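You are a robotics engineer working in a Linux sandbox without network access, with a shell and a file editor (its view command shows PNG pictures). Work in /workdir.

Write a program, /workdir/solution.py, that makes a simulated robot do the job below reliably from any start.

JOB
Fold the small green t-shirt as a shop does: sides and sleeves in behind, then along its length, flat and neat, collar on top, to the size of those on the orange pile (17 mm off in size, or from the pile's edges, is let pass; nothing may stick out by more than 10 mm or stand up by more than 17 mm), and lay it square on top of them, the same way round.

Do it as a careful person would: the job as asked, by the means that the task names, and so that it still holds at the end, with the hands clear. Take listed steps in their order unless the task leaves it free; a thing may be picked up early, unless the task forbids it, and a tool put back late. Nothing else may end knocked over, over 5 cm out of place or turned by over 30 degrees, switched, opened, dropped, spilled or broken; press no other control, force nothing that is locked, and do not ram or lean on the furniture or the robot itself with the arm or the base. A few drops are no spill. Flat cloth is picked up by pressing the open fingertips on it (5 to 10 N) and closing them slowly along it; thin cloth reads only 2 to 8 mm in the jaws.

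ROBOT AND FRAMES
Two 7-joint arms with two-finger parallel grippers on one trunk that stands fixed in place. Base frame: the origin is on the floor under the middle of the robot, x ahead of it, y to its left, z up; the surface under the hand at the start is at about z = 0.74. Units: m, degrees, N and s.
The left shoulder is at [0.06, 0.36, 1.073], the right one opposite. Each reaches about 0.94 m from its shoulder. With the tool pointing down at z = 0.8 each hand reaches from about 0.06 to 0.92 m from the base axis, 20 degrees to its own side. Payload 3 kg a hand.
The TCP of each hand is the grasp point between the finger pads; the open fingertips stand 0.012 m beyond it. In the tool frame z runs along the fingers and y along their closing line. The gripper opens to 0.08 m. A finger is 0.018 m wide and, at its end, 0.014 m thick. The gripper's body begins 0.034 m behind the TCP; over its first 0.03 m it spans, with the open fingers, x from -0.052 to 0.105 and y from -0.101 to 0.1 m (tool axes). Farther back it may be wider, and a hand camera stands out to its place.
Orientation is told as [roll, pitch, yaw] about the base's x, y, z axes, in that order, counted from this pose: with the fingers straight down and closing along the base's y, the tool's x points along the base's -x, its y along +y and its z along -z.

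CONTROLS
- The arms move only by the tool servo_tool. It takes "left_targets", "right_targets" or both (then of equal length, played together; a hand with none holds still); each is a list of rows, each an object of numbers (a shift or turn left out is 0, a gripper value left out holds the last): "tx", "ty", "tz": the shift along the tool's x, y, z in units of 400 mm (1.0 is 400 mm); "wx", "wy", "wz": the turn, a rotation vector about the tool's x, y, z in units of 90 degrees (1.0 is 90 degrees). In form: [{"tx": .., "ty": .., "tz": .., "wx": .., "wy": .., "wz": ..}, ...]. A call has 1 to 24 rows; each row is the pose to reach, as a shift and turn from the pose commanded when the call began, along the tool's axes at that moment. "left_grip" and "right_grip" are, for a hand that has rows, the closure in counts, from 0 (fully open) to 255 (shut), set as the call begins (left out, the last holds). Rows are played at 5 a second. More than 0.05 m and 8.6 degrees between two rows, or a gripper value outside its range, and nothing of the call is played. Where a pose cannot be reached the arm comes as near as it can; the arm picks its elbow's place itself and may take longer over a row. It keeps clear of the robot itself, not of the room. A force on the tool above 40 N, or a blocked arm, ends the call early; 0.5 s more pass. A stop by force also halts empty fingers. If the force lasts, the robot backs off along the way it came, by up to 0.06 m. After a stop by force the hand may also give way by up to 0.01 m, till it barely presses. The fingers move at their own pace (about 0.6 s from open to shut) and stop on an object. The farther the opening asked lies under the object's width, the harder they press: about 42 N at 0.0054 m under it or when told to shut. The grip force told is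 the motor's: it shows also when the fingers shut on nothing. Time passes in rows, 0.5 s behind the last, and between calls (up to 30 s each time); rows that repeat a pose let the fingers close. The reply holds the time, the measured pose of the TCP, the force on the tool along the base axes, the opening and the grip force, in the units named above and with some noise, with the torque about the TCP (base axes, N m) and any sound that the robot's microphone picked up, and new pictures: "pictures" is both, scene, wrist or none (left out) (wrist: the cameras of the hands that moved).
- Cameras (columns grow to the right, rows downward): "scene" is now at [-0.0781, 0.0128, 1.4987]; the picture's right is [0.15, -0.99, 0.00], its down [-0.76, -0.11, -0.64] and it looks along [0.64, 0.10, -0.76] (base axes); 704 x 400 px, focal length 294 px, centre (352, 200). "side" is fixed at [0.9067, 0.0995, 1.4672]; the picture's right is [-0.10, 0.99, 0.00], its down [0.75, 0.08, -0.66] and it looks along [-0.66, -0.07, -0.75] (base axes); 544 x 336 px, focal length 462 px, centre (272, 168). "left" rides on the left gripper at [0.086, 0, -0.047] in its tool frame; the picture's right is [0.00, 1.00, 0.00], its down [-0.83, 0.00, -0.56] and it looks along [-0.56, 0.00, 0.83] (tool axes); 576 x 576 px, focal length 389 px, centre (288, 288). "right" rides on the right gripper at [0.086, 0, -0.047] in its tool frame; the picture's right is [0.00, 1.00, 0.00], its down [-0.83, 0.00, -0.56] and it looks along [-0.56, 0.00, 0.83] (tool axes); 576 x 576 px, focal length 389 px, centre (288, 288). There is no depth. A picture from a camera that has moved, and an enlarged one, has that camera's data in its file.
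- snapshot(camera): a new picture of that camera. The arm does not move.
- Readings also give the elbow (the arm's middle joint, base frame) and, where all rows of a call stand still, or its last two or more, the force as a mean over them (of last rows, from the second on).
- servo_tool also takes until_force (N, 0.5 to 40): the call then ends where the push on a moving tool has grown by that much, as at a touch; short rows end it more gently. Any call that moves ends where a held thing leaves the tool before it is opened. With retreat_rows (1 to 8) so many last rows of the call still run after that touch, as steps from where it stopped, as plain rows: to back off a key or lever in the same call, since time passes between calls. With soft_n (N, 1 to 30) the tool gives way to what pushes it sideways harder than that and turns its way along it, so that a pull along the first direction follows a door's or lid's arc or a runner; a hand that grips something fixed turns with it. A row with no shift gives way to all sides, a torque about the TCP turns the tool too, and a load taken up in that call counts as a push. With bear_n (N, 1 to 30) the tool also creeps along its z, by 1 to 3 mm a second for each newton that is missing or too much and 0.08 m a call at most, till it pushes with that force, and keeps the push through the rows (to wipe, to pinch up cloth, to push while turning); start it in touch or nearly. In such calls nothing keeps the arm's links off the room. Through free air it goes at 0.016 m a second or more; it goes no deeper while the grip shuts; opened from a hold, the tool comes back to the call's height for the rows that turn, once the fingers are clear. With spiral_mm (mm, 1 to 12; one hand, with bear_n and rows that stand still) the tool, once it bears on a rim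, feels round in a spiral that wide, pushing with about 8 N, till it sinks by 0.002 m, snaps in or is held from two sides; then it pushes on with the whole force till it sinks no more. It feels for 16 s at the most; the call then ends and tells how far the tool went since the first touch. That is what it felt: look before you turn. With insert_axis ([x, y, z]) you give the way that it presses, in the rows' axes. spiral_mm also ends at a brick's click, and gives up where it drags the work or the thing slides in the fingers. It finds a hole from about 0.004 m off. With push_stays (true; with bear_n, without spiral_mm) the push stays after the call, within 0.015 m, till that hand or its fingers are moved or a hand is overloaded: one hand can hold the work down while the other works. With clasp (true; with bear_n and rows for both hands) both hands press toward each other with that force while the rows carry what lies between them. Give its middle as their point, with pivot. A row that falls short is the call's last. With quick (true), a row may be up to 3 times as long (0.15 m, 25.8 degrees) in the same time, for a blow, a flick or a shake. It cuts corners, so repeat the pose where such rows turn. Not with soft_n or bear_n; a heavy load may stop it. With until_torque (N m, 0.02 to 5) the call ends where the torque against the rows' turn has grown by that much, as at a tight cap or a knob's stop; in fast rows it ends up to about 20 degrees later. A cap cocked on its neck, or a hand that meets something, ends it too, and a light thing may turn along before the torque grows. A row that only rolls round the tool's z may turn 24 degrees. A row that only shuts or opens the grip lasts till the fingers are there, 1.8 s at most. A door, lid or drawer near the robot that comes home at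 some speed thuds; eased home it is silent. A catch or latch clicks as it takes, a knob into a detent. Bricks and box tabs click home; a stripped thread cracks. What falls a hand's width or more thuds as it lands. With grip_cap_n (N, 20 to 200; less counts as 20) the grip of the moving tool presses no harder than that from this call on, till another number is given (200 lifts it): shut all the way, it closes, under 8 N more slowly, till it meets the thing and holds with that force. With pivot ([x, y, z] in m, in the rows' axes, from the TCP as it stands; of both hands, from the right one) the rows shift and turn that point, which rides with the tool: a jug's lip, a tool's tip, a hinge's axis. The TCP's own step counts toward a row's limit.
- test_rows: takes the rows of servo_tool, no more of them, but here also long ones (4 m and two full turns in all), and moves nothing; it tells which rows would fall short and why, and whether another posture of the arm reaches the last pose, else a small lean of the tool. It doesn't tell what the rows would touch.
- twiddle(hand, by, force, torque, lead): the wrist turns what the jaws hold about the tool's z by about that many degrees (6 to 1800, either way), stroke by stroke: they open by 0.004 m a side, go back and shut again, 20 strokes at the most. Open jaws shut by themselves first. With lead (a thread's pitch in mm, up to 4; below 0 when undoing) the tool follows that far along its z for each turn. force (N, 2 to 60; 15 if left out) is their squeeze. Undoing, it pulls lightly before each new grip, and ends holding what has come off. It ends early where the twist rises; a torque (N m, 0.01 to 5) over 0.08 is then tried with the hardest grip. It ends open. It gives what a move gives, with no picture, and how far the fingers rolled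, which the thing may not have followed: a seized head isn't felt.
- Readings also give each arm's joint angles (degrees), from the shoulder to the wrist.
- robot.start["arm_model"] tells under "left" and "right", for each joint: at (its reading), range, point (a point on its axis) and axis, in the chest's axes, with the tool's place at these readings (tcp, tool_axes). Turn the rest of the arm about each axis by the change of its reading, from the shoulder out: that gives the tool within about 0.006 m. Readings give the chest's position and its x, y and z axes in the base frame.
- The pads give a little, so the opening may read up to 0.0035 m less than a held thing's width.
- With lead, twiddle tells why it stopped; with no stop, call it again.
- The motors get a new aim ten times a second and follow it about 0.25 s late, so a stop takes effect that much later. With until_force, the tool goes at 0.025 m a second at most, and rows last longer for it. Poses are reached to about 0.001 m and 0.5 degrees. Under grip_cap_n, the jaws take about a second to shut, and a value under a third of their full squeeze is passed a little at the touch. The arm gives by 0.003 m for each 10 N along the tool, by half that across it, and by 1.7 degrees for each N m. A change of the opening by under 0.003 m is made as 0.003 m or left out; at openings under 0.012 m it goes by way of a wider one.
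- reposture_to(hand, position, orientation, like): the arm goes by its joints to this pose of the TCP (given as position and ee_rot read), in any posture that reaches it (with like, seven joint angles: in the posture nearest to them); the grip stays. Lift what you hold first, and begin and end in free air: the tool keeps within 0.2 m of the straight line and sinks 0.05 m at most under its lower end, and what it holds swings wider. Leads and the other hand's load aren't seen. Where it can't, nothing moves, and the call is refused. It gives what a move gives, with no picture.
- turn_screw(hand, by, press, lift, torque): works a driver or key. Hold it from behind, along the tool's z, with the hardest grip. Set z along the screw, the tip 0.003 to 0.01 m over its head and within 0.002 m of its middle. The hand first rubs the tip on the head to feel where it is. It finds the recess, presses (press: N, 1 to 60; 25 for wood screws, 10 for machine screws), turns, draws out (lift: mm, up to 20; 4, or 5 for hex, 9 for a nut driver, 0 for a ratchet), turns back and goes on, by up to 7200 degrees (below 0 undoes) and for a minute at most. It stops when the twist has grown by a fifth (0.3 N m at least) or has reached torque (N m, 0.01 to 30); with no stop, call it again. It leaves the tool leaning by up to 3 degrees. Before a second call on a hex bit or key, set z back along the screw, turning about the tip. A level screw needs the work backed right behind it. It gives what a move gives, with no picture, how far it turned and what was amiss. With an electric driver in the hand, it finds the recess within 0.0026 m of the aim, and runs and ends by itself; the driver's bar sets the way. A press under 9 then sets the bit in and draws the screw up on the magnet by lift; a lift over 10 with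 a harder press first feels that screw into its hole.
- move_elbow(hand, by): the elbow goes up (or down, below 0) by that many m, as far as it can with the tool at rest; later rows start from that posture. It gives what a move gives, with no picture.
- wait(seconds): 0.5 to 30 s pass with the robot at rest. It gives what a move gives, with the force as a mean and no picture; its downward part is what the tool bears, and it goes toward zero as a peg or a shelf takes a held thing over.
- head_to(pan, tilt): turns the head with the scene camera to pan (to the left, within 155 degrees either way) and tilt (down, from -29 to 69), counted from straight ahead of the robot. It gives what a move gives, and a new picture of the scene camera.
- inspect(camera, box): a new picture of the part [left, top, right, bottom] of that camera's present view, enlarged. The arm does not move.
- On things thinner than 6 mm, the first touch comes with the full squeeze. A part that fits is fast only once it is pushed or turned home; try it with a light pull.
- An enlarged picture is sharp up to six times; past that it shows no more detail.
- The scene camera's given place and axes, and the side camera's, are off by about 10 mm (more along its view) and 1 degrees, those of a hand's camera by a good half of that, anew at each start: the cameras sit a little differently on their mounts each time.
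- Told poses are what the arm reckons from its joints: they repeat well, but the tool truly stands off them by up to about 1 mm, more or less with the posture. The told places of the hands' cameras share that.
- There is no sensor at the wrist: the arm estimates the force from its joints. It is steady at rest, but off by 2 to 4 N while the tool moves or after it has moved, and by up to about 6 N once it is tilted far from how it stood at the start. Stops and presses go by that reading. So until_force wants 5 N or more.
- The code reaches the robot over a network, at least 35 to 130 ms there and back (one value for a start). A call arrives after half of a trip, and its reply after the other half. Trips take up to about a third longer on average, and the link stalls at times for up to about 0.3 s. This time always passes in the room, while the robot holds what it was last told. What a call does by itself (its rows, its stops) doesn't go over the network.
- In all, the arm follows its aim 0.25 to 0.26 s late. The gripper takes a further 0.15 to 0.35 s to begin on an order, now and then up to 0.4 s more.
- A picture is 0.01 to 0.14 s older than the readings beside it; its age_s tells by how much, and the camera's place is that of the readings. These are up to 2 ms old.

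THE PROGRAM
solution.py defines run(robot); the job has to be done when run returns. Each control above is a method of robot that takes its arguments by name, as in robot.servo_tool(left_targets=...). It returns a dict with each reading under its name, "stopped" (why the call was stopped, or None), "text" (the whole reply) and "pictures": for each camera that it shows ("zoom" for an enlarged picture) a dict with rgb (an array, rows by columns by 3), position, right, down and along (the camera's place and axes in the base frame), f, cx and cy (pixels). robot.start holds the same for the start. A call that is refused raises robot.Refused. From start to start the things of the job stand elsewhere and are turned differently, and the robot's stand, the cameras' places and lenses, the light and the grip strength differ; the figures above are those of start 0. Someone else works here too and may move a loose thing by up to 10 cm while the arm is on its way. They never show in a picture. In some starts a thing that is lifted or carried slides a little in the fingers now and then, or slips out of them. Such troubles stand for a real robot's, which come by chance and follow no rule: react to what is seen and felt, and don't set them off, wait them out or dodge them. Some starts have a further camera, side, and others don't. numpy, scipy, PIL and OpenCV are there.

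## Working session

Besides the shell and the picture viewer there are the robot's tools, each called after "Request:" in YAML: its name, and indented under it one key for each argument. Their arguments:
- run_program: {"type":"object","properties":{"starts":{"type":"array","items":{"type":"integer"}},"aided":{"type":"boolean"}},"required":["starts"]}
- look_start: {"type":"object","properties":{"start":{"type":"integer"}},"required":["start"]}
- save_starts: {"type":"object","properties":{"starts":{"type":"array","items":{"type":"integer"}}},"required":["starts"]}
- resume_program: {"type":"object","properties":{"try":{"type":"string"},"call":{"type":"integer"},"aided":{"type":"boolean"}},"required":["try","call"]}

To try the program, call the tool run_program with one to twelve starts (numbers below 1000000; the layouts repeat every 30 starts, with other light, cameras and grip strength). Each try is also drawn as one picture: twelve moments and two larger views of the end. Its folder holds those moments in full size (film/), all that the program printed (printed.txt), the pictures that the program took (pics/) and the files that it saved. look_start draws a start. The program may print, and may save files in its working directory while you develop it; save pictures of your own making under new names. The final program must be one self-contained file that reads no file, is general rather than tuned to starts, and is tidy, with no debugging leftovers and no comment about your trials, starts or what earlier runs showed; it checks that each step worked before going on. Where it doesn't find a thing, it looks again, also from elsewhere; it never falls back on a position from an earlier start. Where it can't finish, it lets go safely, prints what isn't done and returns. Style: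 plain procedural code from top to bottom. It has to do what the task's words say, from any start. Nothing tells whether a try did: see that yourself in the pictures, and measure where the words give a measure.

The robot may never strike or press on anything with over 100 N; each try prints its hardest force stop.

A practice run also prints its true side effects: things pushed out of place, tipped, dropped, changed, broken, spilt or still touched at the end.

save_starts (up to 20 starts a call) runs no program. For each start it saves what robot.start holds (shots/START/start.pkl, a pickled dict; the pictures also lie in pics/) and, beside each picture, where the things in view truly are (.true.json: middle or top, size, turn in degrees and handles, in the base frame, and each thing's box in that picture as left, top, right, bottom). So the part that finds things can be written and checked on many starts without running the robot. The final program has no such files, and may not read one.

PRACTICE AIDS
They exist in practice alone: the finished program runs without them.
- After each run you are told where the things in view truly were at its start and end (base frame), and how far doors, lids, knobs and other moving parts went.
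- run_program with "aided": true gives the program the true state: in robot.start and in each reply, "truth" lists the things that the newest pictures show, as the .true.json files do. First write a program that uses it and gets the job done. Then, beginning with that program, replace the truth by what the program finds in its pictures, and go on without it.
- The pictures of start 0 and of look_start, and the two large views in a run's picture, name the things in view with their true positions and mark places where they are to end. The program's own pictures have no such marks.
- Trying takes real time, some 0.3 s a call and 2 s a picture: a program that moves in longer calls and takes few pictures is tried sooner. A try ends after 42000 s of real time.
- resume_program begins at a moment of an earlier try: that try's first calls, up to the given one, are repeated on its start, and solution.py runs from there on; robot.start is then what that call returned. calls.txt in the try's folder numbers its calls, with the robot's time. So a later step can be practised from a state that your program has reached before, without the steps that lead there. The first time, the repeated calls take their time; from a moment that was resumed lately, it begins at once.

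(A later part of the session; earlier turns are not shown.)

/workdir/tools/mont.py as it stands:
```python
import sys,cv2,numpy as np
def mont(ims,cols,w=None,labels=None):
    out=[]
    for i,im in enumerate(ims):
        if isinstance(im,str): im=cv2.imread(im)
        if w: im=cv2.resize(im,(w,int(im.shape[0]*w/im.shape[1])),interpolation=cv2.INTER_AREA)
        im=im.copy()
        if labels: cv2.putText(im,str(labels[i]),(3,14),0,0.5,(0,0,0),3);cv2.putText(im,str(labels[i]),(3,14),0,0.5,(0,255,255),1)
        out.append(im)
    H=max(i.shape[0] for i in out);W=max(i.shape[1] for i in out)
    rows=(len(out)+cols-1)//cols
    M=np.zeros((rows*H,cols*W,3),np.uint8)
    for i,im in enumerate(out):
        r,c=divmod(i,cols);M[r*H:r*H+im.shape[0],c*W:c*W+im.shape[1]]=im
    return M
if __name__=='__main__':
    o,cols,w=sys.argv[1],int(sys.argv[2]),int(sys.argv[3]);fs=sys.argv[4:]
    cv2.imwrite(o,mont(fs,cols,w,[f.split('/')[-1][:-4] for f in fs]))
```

View /workdir/view/a.png

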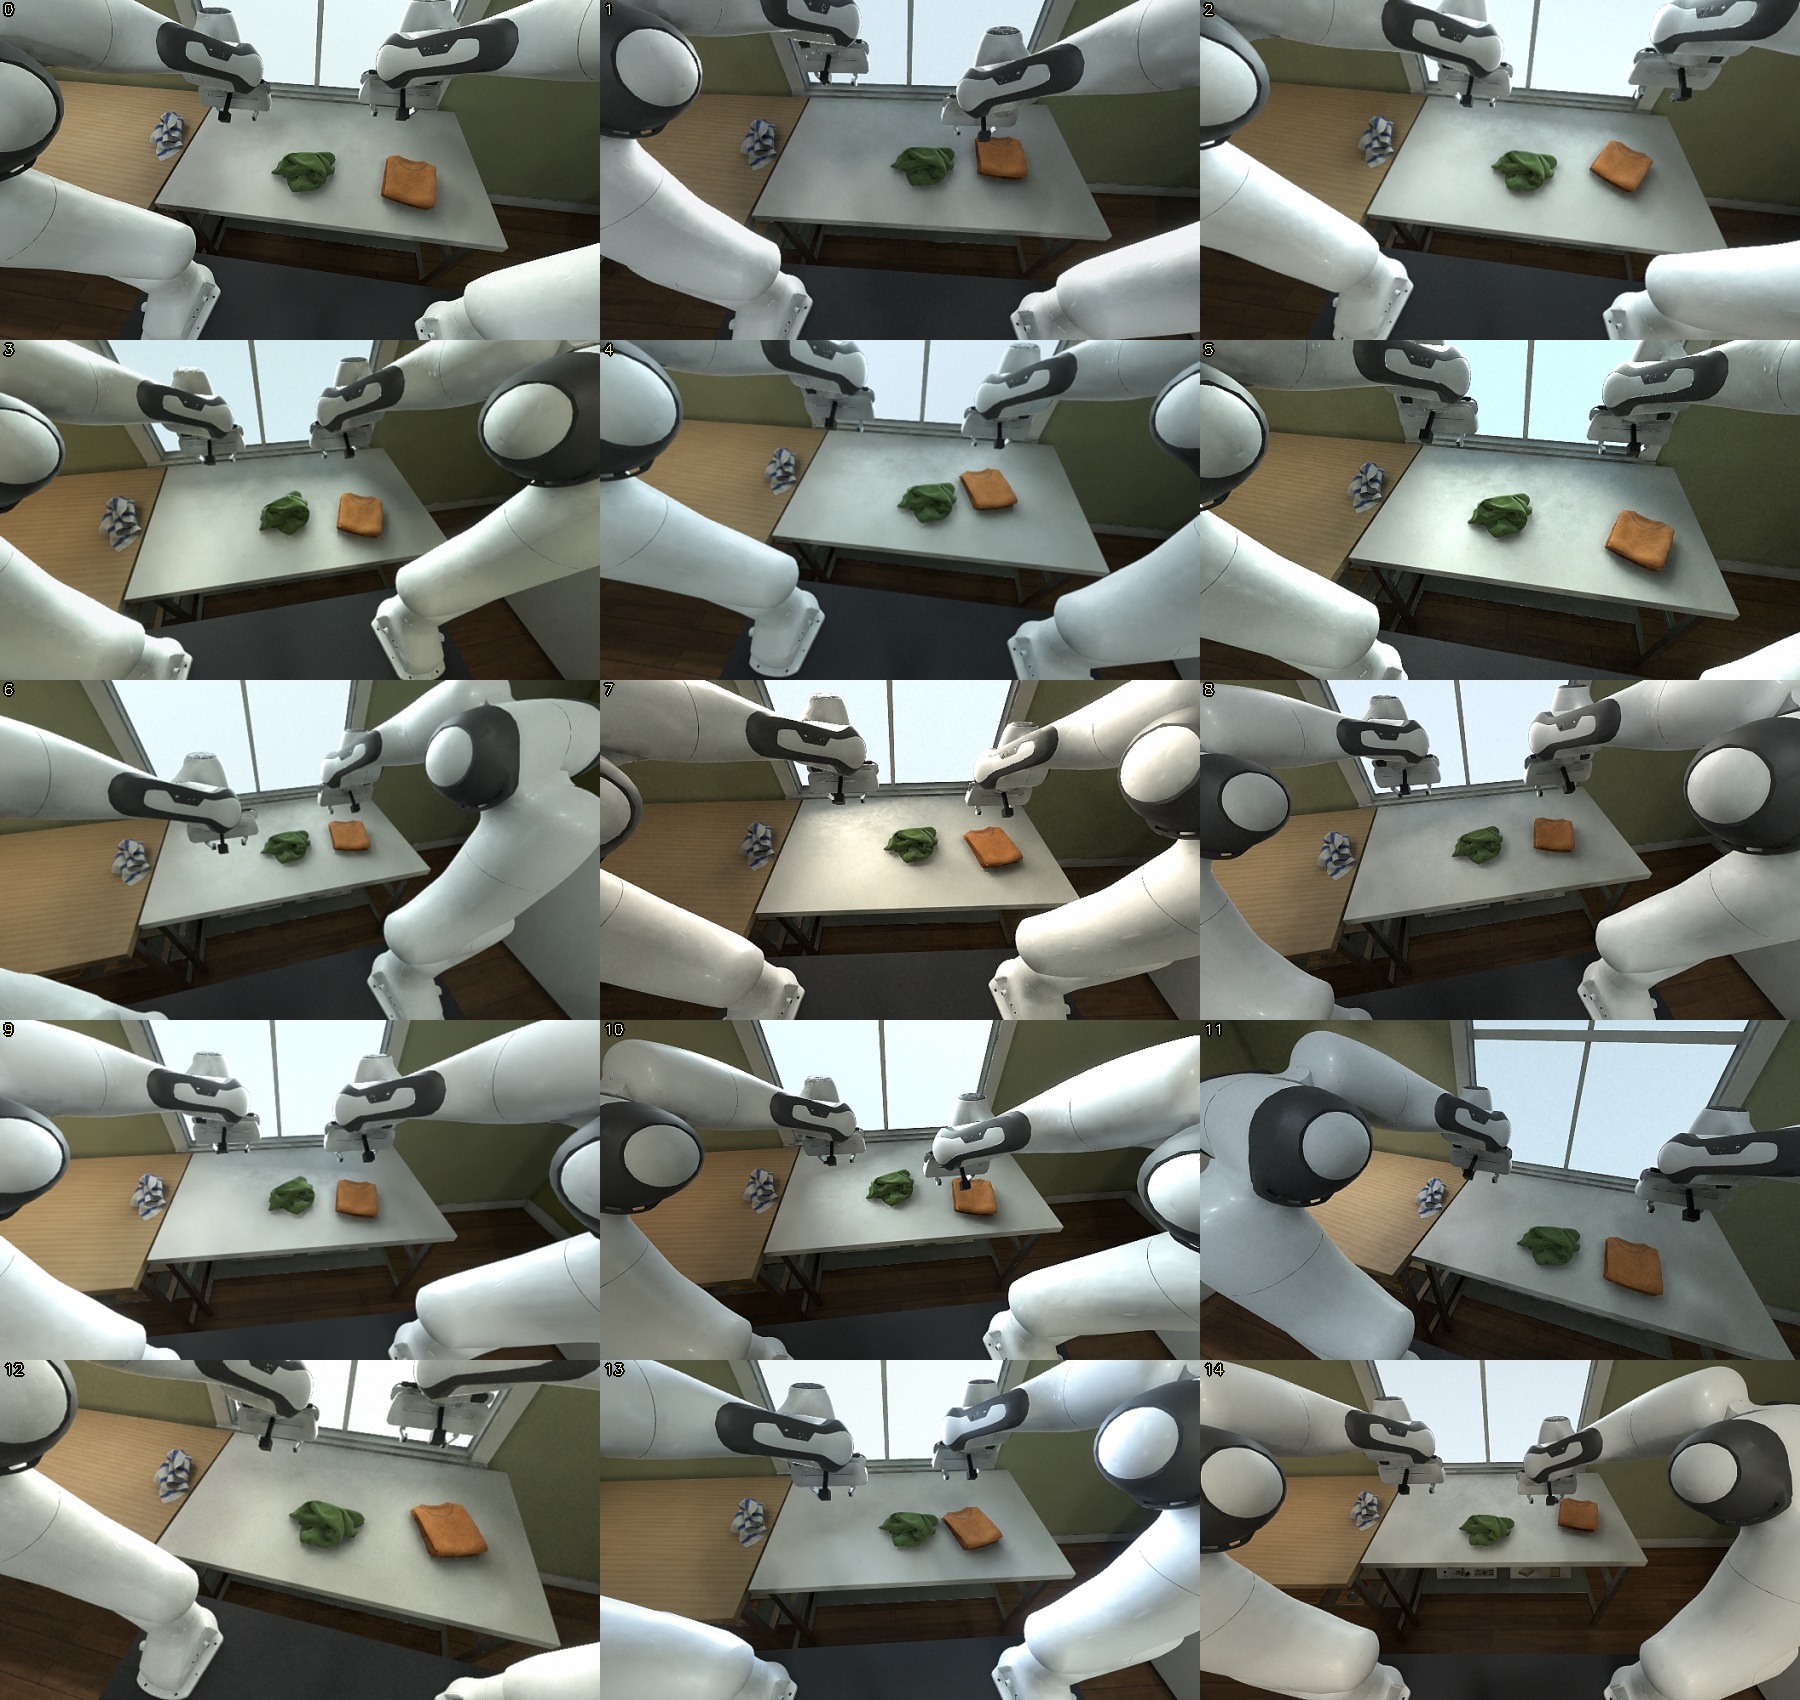

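View /workdir/view/b.png

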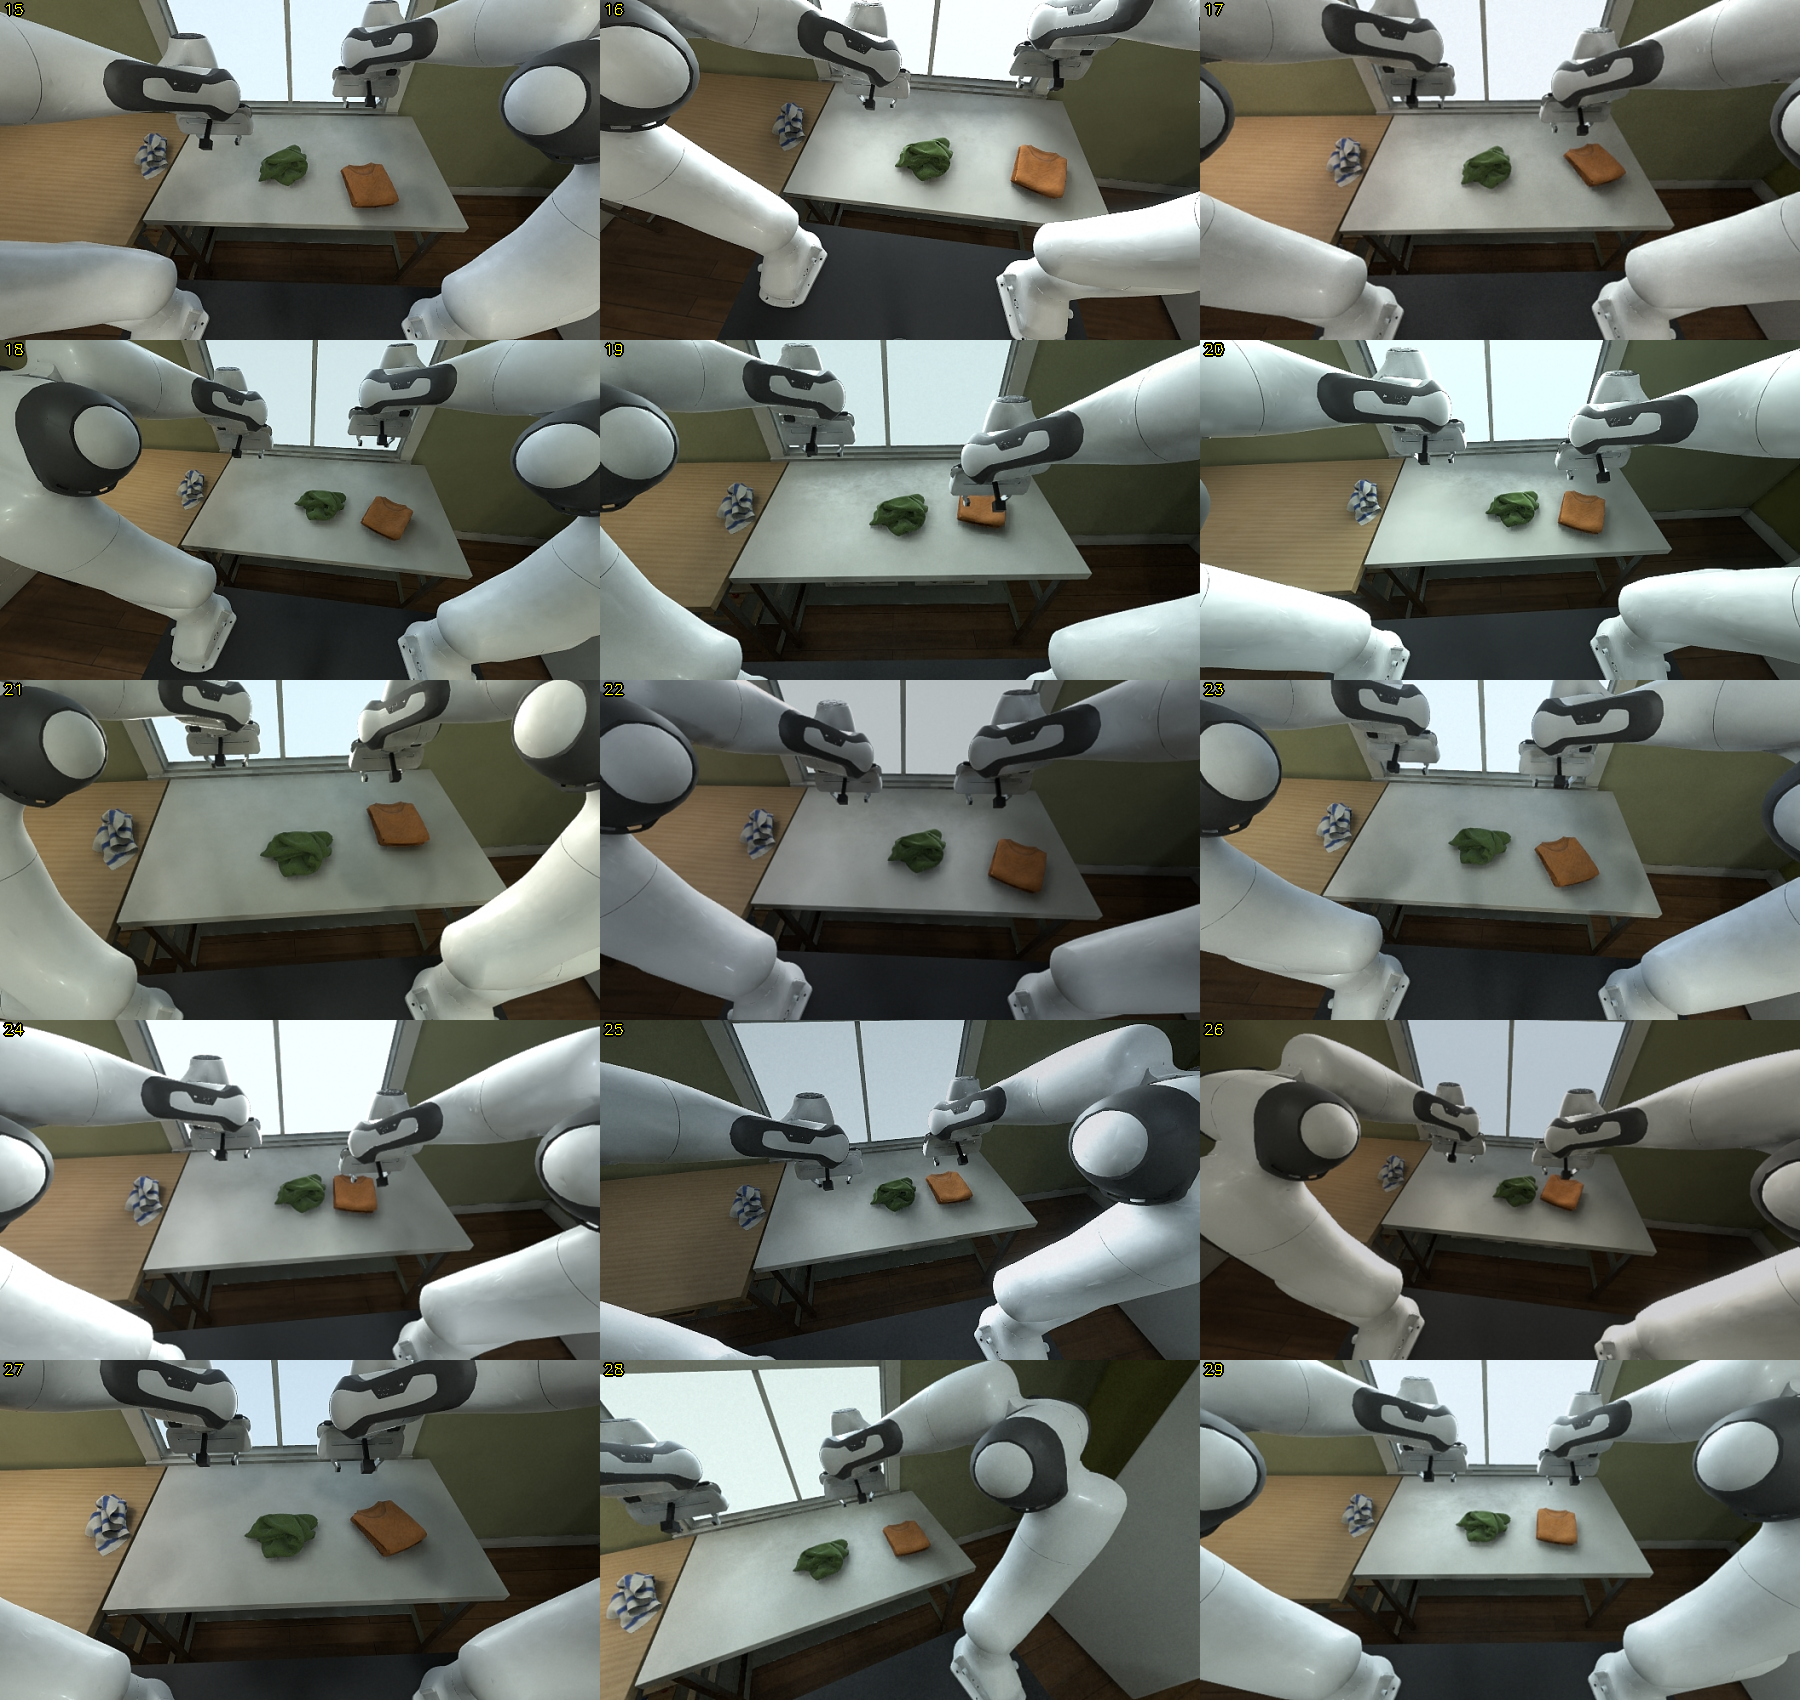

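```bash
cd /workdir; python3 -c "
import json,pickle,numpy as np
for i in range(30):
    t=json.load(open(f'shots/{i}/pics/000_scene.true.json'))['things'][0]
    d=pickle.load(open(f'shots/{i}/start.pkl','rb'))
    c=np.array(t['centre']);n=np.array(t['neck'])-c
    a=np.arctan2(n[1],n[0]);R=np.array([[np.cos(a),np.sin(a)],[-np.sin(a),np.cos(a)]])
    s=d['pictures']['scene']; sd=d['pictures']['side']
    print(i,round(np.degrees(a)),np.round((np.array(t['own_corners'])-c)[:,:2]@R.T,3).tolist(), np.round(s['position'],2),round(s['f']),np.round(sd['position'],2),round(d['pictures']['left']['f']), d['head pan, tilt'])
"; python3 -c "import mujoco,cv2,scipy,numpy;print(mujoco.__version__,cv2.__version__,scipy.__version__,numpy.__version__)"; lscpu | grep -E "Model name|Flags" | cut -c1-600; df -h /workdir
```

```text
0 86 [[-0.007, -0.017], [0.051, 0.016], [0.087, 0.037], [-0.074, -0.066]] [-0.08  0.01  1.5 ] 294 [0.91 0.1  1.47] 389 [8.5, 49.9]
1 79 [[-0.007, -0.018], [0.051, 0.016], [0.088, 0.038], [-0.073, -0.065]] [-0.08  0.01  1.5 ] 296 [0.17 0.59 1.31] 389 [4.5, 50.6]
2 74 [[-0.007, -0.019], [0.051, 0.016], [0.087, 0.038], [-0.073, -0.066]] [-0.08  0.01  1.5 ] 285 [ 0.91 -0.17  1.52] 389 [7.5, 52.3]
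3 105 [[-0.006, -0.018], [0.052, 0.016], [0.087, 0.038], [-0.073, -0.067]] [-0.08 -0.02  1.5 ] 263 [0.2  0.53 1.28] 389 [-10.4, 50.0]
4 91 [[-0.006, -0.018], [0.051, 0.016], [0.087, 0.037], [-0.073, -0.067]] [-0.08  0.01  1.49] 273 [0.9  0.24 1.48] 389 [7.8, 52.9]
5 100 [[-0.006, -0.017], [0.052, 0.016], [0.088, 0.037], [-0.073, -0.065]] [-0.07  0.01  1.51] 321 [0.95 0.45 1.35] 389 [9.4, 45.4]
6 79 [[-0.007, -0.018], [0.051, 0.016], [0.087, 0.037], [-0.074, -0.066]] [-0.07 -0.02  1.51] 261 [0.99 0.2  1.34] 389 [-12.9, 44.0]
7 85 [[-0.007, -0.018], [0.051, 0.016], [0.087, 0.038], [-0.075, -0.066]] [-0.07 -0.    1.5 ] 271 [ 0.89 -0.56  1.3 ] 389 [-0.9, 47.4]
8 93 [[-0.007, -0.018], [0.051, 0.016], [0.087, 0.038], [-0.074, -0.065]] [-0.07 -0.02  1.51] 282 [1.01 0.26 1.39] 389 [-9.6, 45.2]
9 109 [[-0.006, -0.018], [0.051, 0.016], [0.087, 0.037], [-0.074, -0.065]] [-0.07 -0.01  1.51] 270 [1.08 0.21 1.31] 389 [-4.9, 43.3]
10 97 [[-0.006, -0.018], [0.051, 0.015], [0.088, 0.038], [-0.073, -0.066]] [-0.07 -0.01  1.51] 271 [ 1.07 -0.29  1.29] 389 [-5.7, 45.4]
11 89 [[-0.007, -0.017], [0.051, 0.016], [0.087, 0.038], [-0.073, -0.066]] [-0.07  0.03  1.52] 284 [0.86 0.53 1.39] 389 [17.6, 36.1]
12 69 [[-0.007, -0.018], [0.051, 0.016], [0.086, 0.037], [-0.075, -0.065]] [-0.08  0.02  1.49] 319 [0.88 0.3  1.4 ] 389 [15.2, 52.7]
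13 67 [[-0.006, -0.018], [0.051, 0.016], [0.087, 0.038], [-0.074, -0.066]] [-0.07 -0.    1.5 ] 277 [0.97 0.29 1.3 ] 389 [-3.1, 47.0]
14 67 [[-0.006, -0.018], [0.051, 0.016], [0.087, 0.038], [-0.073, -0.065]] [-0.07  0.    1.51] 274 [1.04 0.37 1.43] 389 [1.0, 43.8]
15 114 [[-0.006, -0.018], [0.051, 0.016], [0.087, 0.038], [-0.074, -0.067]] [-0.07  0.    1.5 ] 274 [0.93 0.34 1.44] 389 [1.6, 46.9]
16 98 [[-0.007, -0.018], [0.051, 0.016], [0.087, 0.038], [-0.074, -0.066]] [-0.08  0.01  1.49] 270 [ 0.12 -0.59  1.41] 389 [8.3, 54.4]
17 113 [[-0.006, -0.018], [0.051, 0.016], [0.087, 0.038], [-0.074, -0.066]] [-0.07 -0.    1.5 ] 274 [0.88 0.09 1.52] 389 [-0.8, 47.8]
18 76 [[-0.007, -0.018], [0.051, 0.016], [0.087, 0.039], [-0.073, -0.066]] [-0.08  0.01  1.5 ] 241 [0.9  0.52 1.37] 389 [7.1, 48.6]
19 96 [[-0.007, -0.017], [0.051, 0.016], [0.086, 0.038], [-0.073, -0.066]] [-0.07 -0.    1.51] 315 [ 1.04 -0.21  1.42] 389 [-1.3, 43.2]
20 83 [[-0.007, -0.018], [0.051, 0.016], [0.088, 0.038], [-0.073, -0.066]] [-0.07 -0.    1.5 ] 263 [ 1.03 -0.4   1.29] 389 [-3.0, 47.6]
21 75 [[-0.007, -0.017], [0.051, 0.016], [0.087, 0.038], [-0.074, -0.066]] [-0.08 -0.01  1.5 ] 331 [ 0.86 -0.48  1.42] 389 [-4.1, 50.1]
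22 97 [[-0.007, -0.018], [0.05, 0.016], [0.087, 0.038], [-0.074, -0.067]] [-0.08  0.01  1.5 ] 283 [ 0.89 -0.17  1.44] 389 [4.0, 49.2]
23 70 [[-0.006, -0.018], [0.052, 0.016], [0.087, 0.038], [-0.073, -0.066]] [-0.08  0.    1.5 ] 285 [0.2  0.58 1.43] 389 [3.1, 49.1]
24 97 [[-0.007, -0.017], [0.051, 0.015], [0.088, 0.037], [-0.074, -0.065]] [-0.07 -0.01  1.51] 285 [ 0.87 -0.53  1.3 ] 389 [-3.4, 44.4]
25 91 [[-0.006, -0.017], [0.051, 0.017], [0.088, 0.038], [-0.074, -0.065]] [-0.07 -0.02  1.51] 254 [0.93 0.14 1.45] 389 [-9.9, 43.7]
26 98 [[-0.007, -0.018], [0.052, 0.016], [0.087, 0.037], [-0.073, -0.067]] [-0.07  0.01  1.51] 243 [0.97 0.07 1.46] 389 [6.7, 44.6]
27 74 [[-0.007, -0.019], [0.051, 0.016], [0.087, 0.038], [-0.073, -0.066]] [-0.08 -0.    1.5 ] 325 [0.28 0.51 1.39] 389 [-2.0, 48.7]
28 80 [[-0.007, -0.018], [0.051, 0.016], [0.087, 0.037], [-0.074, -0.066]] [-0.08 -0.04  1.51] 257 [0.98 0.05 1.5 ] 389 [-22.2, 40.9]
29 69 [[-0.006, -0.017], [0.051, 0.017], [0.087, 0.038], [-0.073, -0.065]] [-0.07 -0.    1.5 ] 256 [ 0.79 -0.34  1.51] 389 [-0.7, 45.9]
3.10.0 4.12.0 1.16.1 2.3.5
Filesystem      Size  Used Avail Use% Mounted on
/dev/vda        252G  1.5G   80G   2% /bash: lscpu: command not found
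```

```bash
cd /workdir; mkdir -p dev; cat > dev/base0.py <<'E'
import time, json, pickle, os
import numpy as np, cv2
from scipy.spatial.transform import Rotation as Rot, Slerp
R0=np.diag([-1.,1.,-1.])
S={}
def ori(roll=0,pitch=0,yaw=0):
    return Rot.from_euler('xyz',[roll,pitch,yaw],degrees=True).as_matrix()@R0
def pose(h):
    r=S['r']; return np.array(r[h+'_position']),ori(*r[h+'_ee_rot'])
def note(r,tag=''):
    if 'left_position' in r: S['r']=r
    S['n']=S.get('n',0)+1
    q=S['r']
    print(f"[{S['n']}] {tag} t={q['time']} wall={time.time()-S['t0']:.0f} stop={r.get('stopped')}", *[f"{h[0]}:{q[h+'_position']} F{q[h+'_ft_force']} w{q[h+'_grip_width']}" for h in('left','right')],flush=True)
    if r.get('pictures') and r.get('truth'):
        th=r['truth']['things'] if isinstance(r['truth'],dict) and 'things' in r['truth'] else r['truth']
        print('   truth',str(th)[:420])
    return r
def move(step=0.04,turn=8,hold=0,**kw):
    robot=S['robot']
    ways={h:kw.pop(h) for h in('left','right') if h in kw}
    ways={h:[pose(h)]+(w if isinstance(w,list) else [w]) for h,w in ways.items()}
    for h,w in ways.items():
        for i in range(1,len(w)):
            w[i]=(np.array(w[i][0],float) if w[i][0] is not None else w[i-1][0], w[i][1] if w[i][1] is not None else w[i-1][1])
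    seq={h:[] for h in ways}
    for i in range(1,len(next(iter(ways.values())))):
        n=1
        for w in ways.values():
            n=max(n,int(np.ceil(np.linalg.norm(w[i][0]-w[i-1][0])/step)),int(np.ceil(np.degrees(Rot.from_matrix(w[i-1][1].T@w[i][1]).magnitude())/turn)))
        for h,w in ways.items():
            rv=Rot.from_matrix(w[i-1][1].T@w[i][1]).as_rotvec()
            for k in range(1,n+1):
                seq[h].append((w[i-1][0]+(w[i][0]-w[i-1][0])*k/n,w[i-1][1]@Rot.from_rotvec(rv*k/n).as_matrix()))
    for h in seq: seq[h]+=[seq[h][-1]]*hold
    N=len(next(iter(seq.values())))
    pics=kw.pop('pictures',None)
    base={h:pose(h) for h in seq}
    for a in range(0,N,24):
        args=dict(kw)
        for h in seq:
            p0,Q=base[h]; rows=[]
            for p,R in seq[h][a:a+24]:
                t=Q.T@(p-p0)/0.4; w=Rot.from_matrix(Q.T@R).as_rotvec()/(np.pi/2)
                rows.append(dict(zip(('tx','ty','tz','wx','wy','wz'),map(float,(*t,*w)))))
            args[h+'_targets']=rows; base[h]=seq[h][a:a+24][-1]
        if pics and a+24>=N: args['pictures']=pics
        r=note(robot.servo_tool(**args),'servo')
        if r['stopped']: print(r['text'][:300]); break
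    return r
def snap(c):
    return note(S['robot'].snapshot(camera=c),'snap '+c)
def init(robot):
    S.update(robot=robot,r=robot.start,t0=time.time())
E
cat > dev/e1.py <<'E'
def run(robot):
    init(robot)
    print(os.getcwd(), robot.start['truth'])
    move(left=([0.50,0.08,1.02],ori(0,30,0)),right=([0.48,-0.31,1.05],ori(0,30,0)),pictures='both')
    move(left=([0.55,0.08,0.85],ori()))
    r=move(left=([0.55,0.08,0.74],None),until_force=6,step=0.01,pictures='wrist'); print(r['text'])
    r=move(left=(None,None),hold=5,left_grip=255,pictures='both'); print(r['text'])
    r=move(left=([0.55,0.08,1.30],None),pictures='both'); print(r['text'])
    snap('side')
    note(robot.wait(seconds=2))
    snap('side')
E
cat dev/base0.py dev/e1.py > solution.py
```

```text
(no output)
```

Request:
run_program:
  starts: [0]
  aided: true

```text
start 0: the program ran to its end; ended at 18 s after 8 calls; force stops 0; side effects: baking tee is still touched; picture: runs/003_start0/film.png
truly, at the start (base frame, m): small green t-shirt middle [0.542, 0.08, 0.766], its own corners (two of the hem, then the upper outer ends) [[0.559, 0.072, 0.741], [0.529, 0.132, 0.741], [0.51, 0.169, 0.745], [0.603, 0.002, 0.741]], the middle of its top edge [0.549, 0.194, 0.741], 24% lying open; folded orange t-shirt middle [0.535, -0.307, 0.771], turned -101.0 degrees; folded orange t-shirt middle [0.545, -0.309, 0.75], turned -103.0 degrees
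truly, at the end (base frame, m): small green t-shirt middle [0.545, 0.076, 1.266], its own corners (two of the hem, then the upper outer ends) [[0.563, 0.079, 1.268], [0.541, 0.079, 1.207], [0.507, 0.11, 1.212], [0.6, 0.055, 1.211]], the middle of its top edge [0.559, 0.146, 1.194], 15% lying open; folded orange t-shirt middle [0.535, -0.307, 0.771], turned -101.0 degrees; folded orange t-shirt middle [0.545, -0.309, 0.75], turned -103.0 degrees
[{'name': 'small green t-shirt', 'centre': [0.545, 0.076, 1.266], 'corners': [[0.444, 0.111, 1.221], [0.48, 0.018, 1.265], [0.625, 0.024, 1.218], [0.587, 0.146, 1.232]], 'top_z': 1.328, 'own_corners': [[0.563, 0.079, 1.268], [0.54, 0.077, 1.208], [0.507, 0.11, 1.213], [0.599, 0.058, 1.211]], 'lies_open': 0.15, 'neck': [0.561, 0.144, 1.194]}, {'name': 'folded orange t-shirt', 'centre': [0.535, -0.307, 0.771], 'size': 
time: 15.5
left_position: [0.5516, 0.0806, 1.2979]
left_ee_rot: [-0.1, -0.1, 0.1]
left_ft_force: [2.0, -1.1, -0.2]
left_ft_torque: [0.08, 0.13, 0.05]
left_grip_width: 0.0144
left_grasp_force: 37.1
left_joint angles: [17.7, 3.9, 12.7, 80.2, -0.8, 95.8, 30.3]
left_elbow: [0.151, 0.3121, 1.383]
right_position: [0.4794, -0.3103, 1.0497]
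right_ee_rot: [-0.1, 30.0, 0.0]
right_ft_force: [-1.1, -1.2, -0.7]
right_ft_torque: [-0.04, 0.12, -0.12]
right_grip_width: 0.08
right_grasp_force: 0.0
right_joint angles: [9.5, -1.5, -4.0, 121.1, 2.5, 90.3, 4.8]
right_elbow: [0.134, -0.353, 1.391]
left joints allow a turn about the tool's z of: [240.0, -80.0]
chest position: [0.0001, -0.0, 1.0731]
chest axes: [[1.0, 0.0, -0.0002], [0.0, 1.0, 0.0], [0.0002, 0.0, 1.0]]
head pan, tilt: [8.5, 49.9]
[6] snap side t=15.5 wall=139 stop=None l:[0.5516, 0.0806, 1.2979] F[2.0, -1.1, -0.2] w0.0144 r:[0.4794, -0.3103, 1.0497] F[-1.1, -1.2, -0.7] w0.08
   truth [{'name': 'small green t-shirt', 'centre': [0.545, 0.076, 1.266], 'corners': [[0.451, 0.12, 1.223], [0.465, 0.029, 1.253], [0.626, 0.021, 1.219], [0.593, 0.14, 1.231]], 'top_z': 1.327, 'own_corners': [[0.563, 0.079, 1.268], [0.541, 0.079, 1.207], [0.507, 0.111, 1.213], [0.6, 0.054, 1.211]], 'lies_open': 0.15, 'neck': [0.559, 0.146, 1.194]}, {'name': 'folded orange t-shirt', 'centre': [0.535, -0.307, 0.771], 'size': [
[7]  t=18.3 wall=173 stop=None l:[0.5515, 0.0805, 1.2976] F[2.4, -0.7, -0.6] w0.0144 r:[0.4792, -0.3104, 1.0498] F[-1.0, -1.5, -1.3] w0.08
[8] snap side t=18.3 wall=175 stop=None l:[0.5515, 0.0805, 1.2976] F[2.4, -0.7, -0.6] w0.0144 r:[0.4792, -0.3104, 1.0498] F[-1.0, -1.5, -1.3] w0.08
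   truth [{'name': 'small green t-shirt', 'centre': [0.545, 0.076, 1.266], 'corners': [[0.443, 0.111, 1.221], [0.472, 0.023, 1.258], [0.626, 0.021, 1.219], [0.586, 0.146, 1.231]], 'top_z': 1.327, 'own_corners': [[0.563, 0.079, 1.268], [0.541, 0.079, 1.207], [0.507, 0.11, 1.212], [0.6, 0.055, 1.211]], 'lies_open': 0.15, 'neck': [0.559, 0.146, 1.194]}, {'name': 'folded orange t-shirt', 'centre': [0.535, -0.307, 0.771], 'size':
```

```bash
cd /workdir; ls -R runs/003_start0; cat runs/003_start0/calls.txt; grep -E '^\[' runs/003_start0/printed.txt | cut -c1-220; head -c 1500 runs/003_start0/printed.txt; python3 tools/mont.py view/a.png 3 600 runs/003_start0/pics/*.png
```

```text
runs/003_start0:
calls.txt
film
film.png
pics
printed.txt
solution.py

runs/003_start0/film:
00_0s.png
01_0s.png
02_2s.png
03_2s.png
04_8s.png
05_8s.png
06_12s.png
07_12s.png
08_15s.png
09_15s.png
10_18s.png
11_18s.png

runs/003_start0/pics:
000_left.json
000_left.png
000_right.json
000_right.png
000_scene.json
000_scene.png
000_side.json
000_side.png
001_left.json
001_left.png
001_right.json
001_right.png
001_scene.json
001_scene.png
003_left.json
003_left.png
005_left.json
005_left.png
005_scene.json
005_scene.png
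006_left.json
006_left.png
006_scene.json
006_scene.png
007_side.json
007_side.png
009_side.json
009_side.png
1 2.0 s servo_tool
2 3.6 s servo_tool
3 8.1 s servo_tool
4 12.0 s servo_tool
5 15.5 s servo_tool
6 15.6 s snapshot
7 18.3 s wait
8 18.4 s snapshot
[1] servo t=2.0 wall=2 stop=None l:[0.4996, 0.0787, 1.0204] F[0.7, -2.0, -1.3] w0.08 r:[0.4797, -0.3105, 1.0506] F[-0.2, -0.6, -1.6] w0.08
[2] servo t=3.6 wall=3 stop=None l:[0.5506, 0.0805, 0.8501] F[-0.3, -2.1, 0.1] w0.08 r:[0.4791, -0.3104, 1.0499] F[-1.3, -0.4, 0.3] w0.08
[3] servo t=8.1 wall=31 stop=stopped in row 10 (left hand): the force on the tool changed by as much as was asked; the commanded pose now lies on the row's line, as far along as the tool got l:[0.5514, 0.0796, 0.7692] F[
[4] servo t=12.0 wall=86 stop=None l:[0.551, 0.0797, 0.7701] F[-0.1, -1.6, 5.3] w0.0148 r:[0.4791, -0.3104, 1.0499] F[-1.3, -0.8, -0.3] w0.08
[5] servo t=15.5 wall=136 stop=None l:[0.5516, 0.0806, 1.2979] F[2.0, -1.1, -0.2] w0.0144 r:[0.4794, -0.3103, 1.0497] F[-1.1, -1.2, -0.7] w0.08
[6] snap side t=15.5 wall=139 stop=None l:[0.5516, 0.0806, 1.2979] F[2.0, -1.1, -0.2] w0.0144 r:[0.4794, -0.3103, 1.0497] F[-1.1, -1.2, -0.7] w0.08
[7]  t=18.3 wall=173 stop=None l:[0.5515, 0.0805, 1.2976] F[2.4, -0.7, -0.6] w0.0144 r:[0.4792, -0.3104, 1.0498] F[-1.0, -1.5, -1.3] w0.08
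[8] snap side t=18.3 wall=175 stop=None l:[0.5515, 0.0805, 1.2976] F[2.4, -0.7, -0.6] w0.0144 r:[0.4792, -0.3104, 1.0498] F[-1.0, -1.5, -1.3] w0.08
/workdir/runs/003_start0 [{'name': 'small green t-shirt', 'centre': [0.542, 0.08, 0.766], 'corners': [[0.433, 0.123, 0.745], [0.474, 0.005, 0.771], [0.635, -0.018, 0.747], [0.583, 0.187, 0.748]], 'top_z': 0.813, 'own_corners': [[0.559, 0.072, 0.741], [0.529, 0.132, 0.741], [0.51, 0.169, 0.745], [0.603, 0.002, 0.741]], 'lies_open': 0.24, 'neck': [0.549, 0.194, 0.741]}, {'name': 'folded orange t-shirt', 'centre': [0.535, -0.307, 0.771], 'size': [0.189, 0.229, 0.021], 'yaw': -101.0, 'tilt': 0, 'foot_top_z': [0.761, 0.782]}, {'name': 'folded orange t-shirt', 'centre': [0.545, -0.309, 0.75], 'size': [0.189, 0.229, 0.021], 'yaw': -103.0, 'tilt': 0, 'foot_top_z': [0.738, 0.762]}]
[1] servo t=2.0 wall=2 stop=None l:[0.4996, 0.0787, 1.0204] F[0.7, -2.0, -1.3] w0.08 r:[0.4797, -0.3105, 1.0506] F[-0.2, -0.6, -1.6] w0.08
   truth [{'name': 'small green t-shirt', 'centre': [0.542, 0.08, 0.766], 'corners': [[0.433, 0.123, 0.745], [0.474, 0.005, 0.771], [0.635, -0.018, 0.747], [0.583, 0.187, 0.748]], 'top_z': 0.813, 'own_corners': [[0.559, 0.072, 0.741], [0.529, 0.132, 0.741], [0.51, 0.169, 0.745], [0.603, 0.002, 0.741]], 'lies_open': 0.24, 'neck': [0.549, 0.194, 0.741]}, {'name': 'folded orange t-shirt', 'centre': [0.535, -0.307, 0.771], 'size'
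[2] servo t=3.6 wall=3 stop=None l:[0.5506, 0.0805, 0.8501] F[-0.3, -2.1, 0.1] w0.08 r:[0.4791, -0.3104, 1.0499] F[-1.3, -0.4, 0.3] w0.08
[3] servo t=8.1 wall=31 stop=stopped in row 10 (left hand): the force on the tool changed by as much as was ask
```

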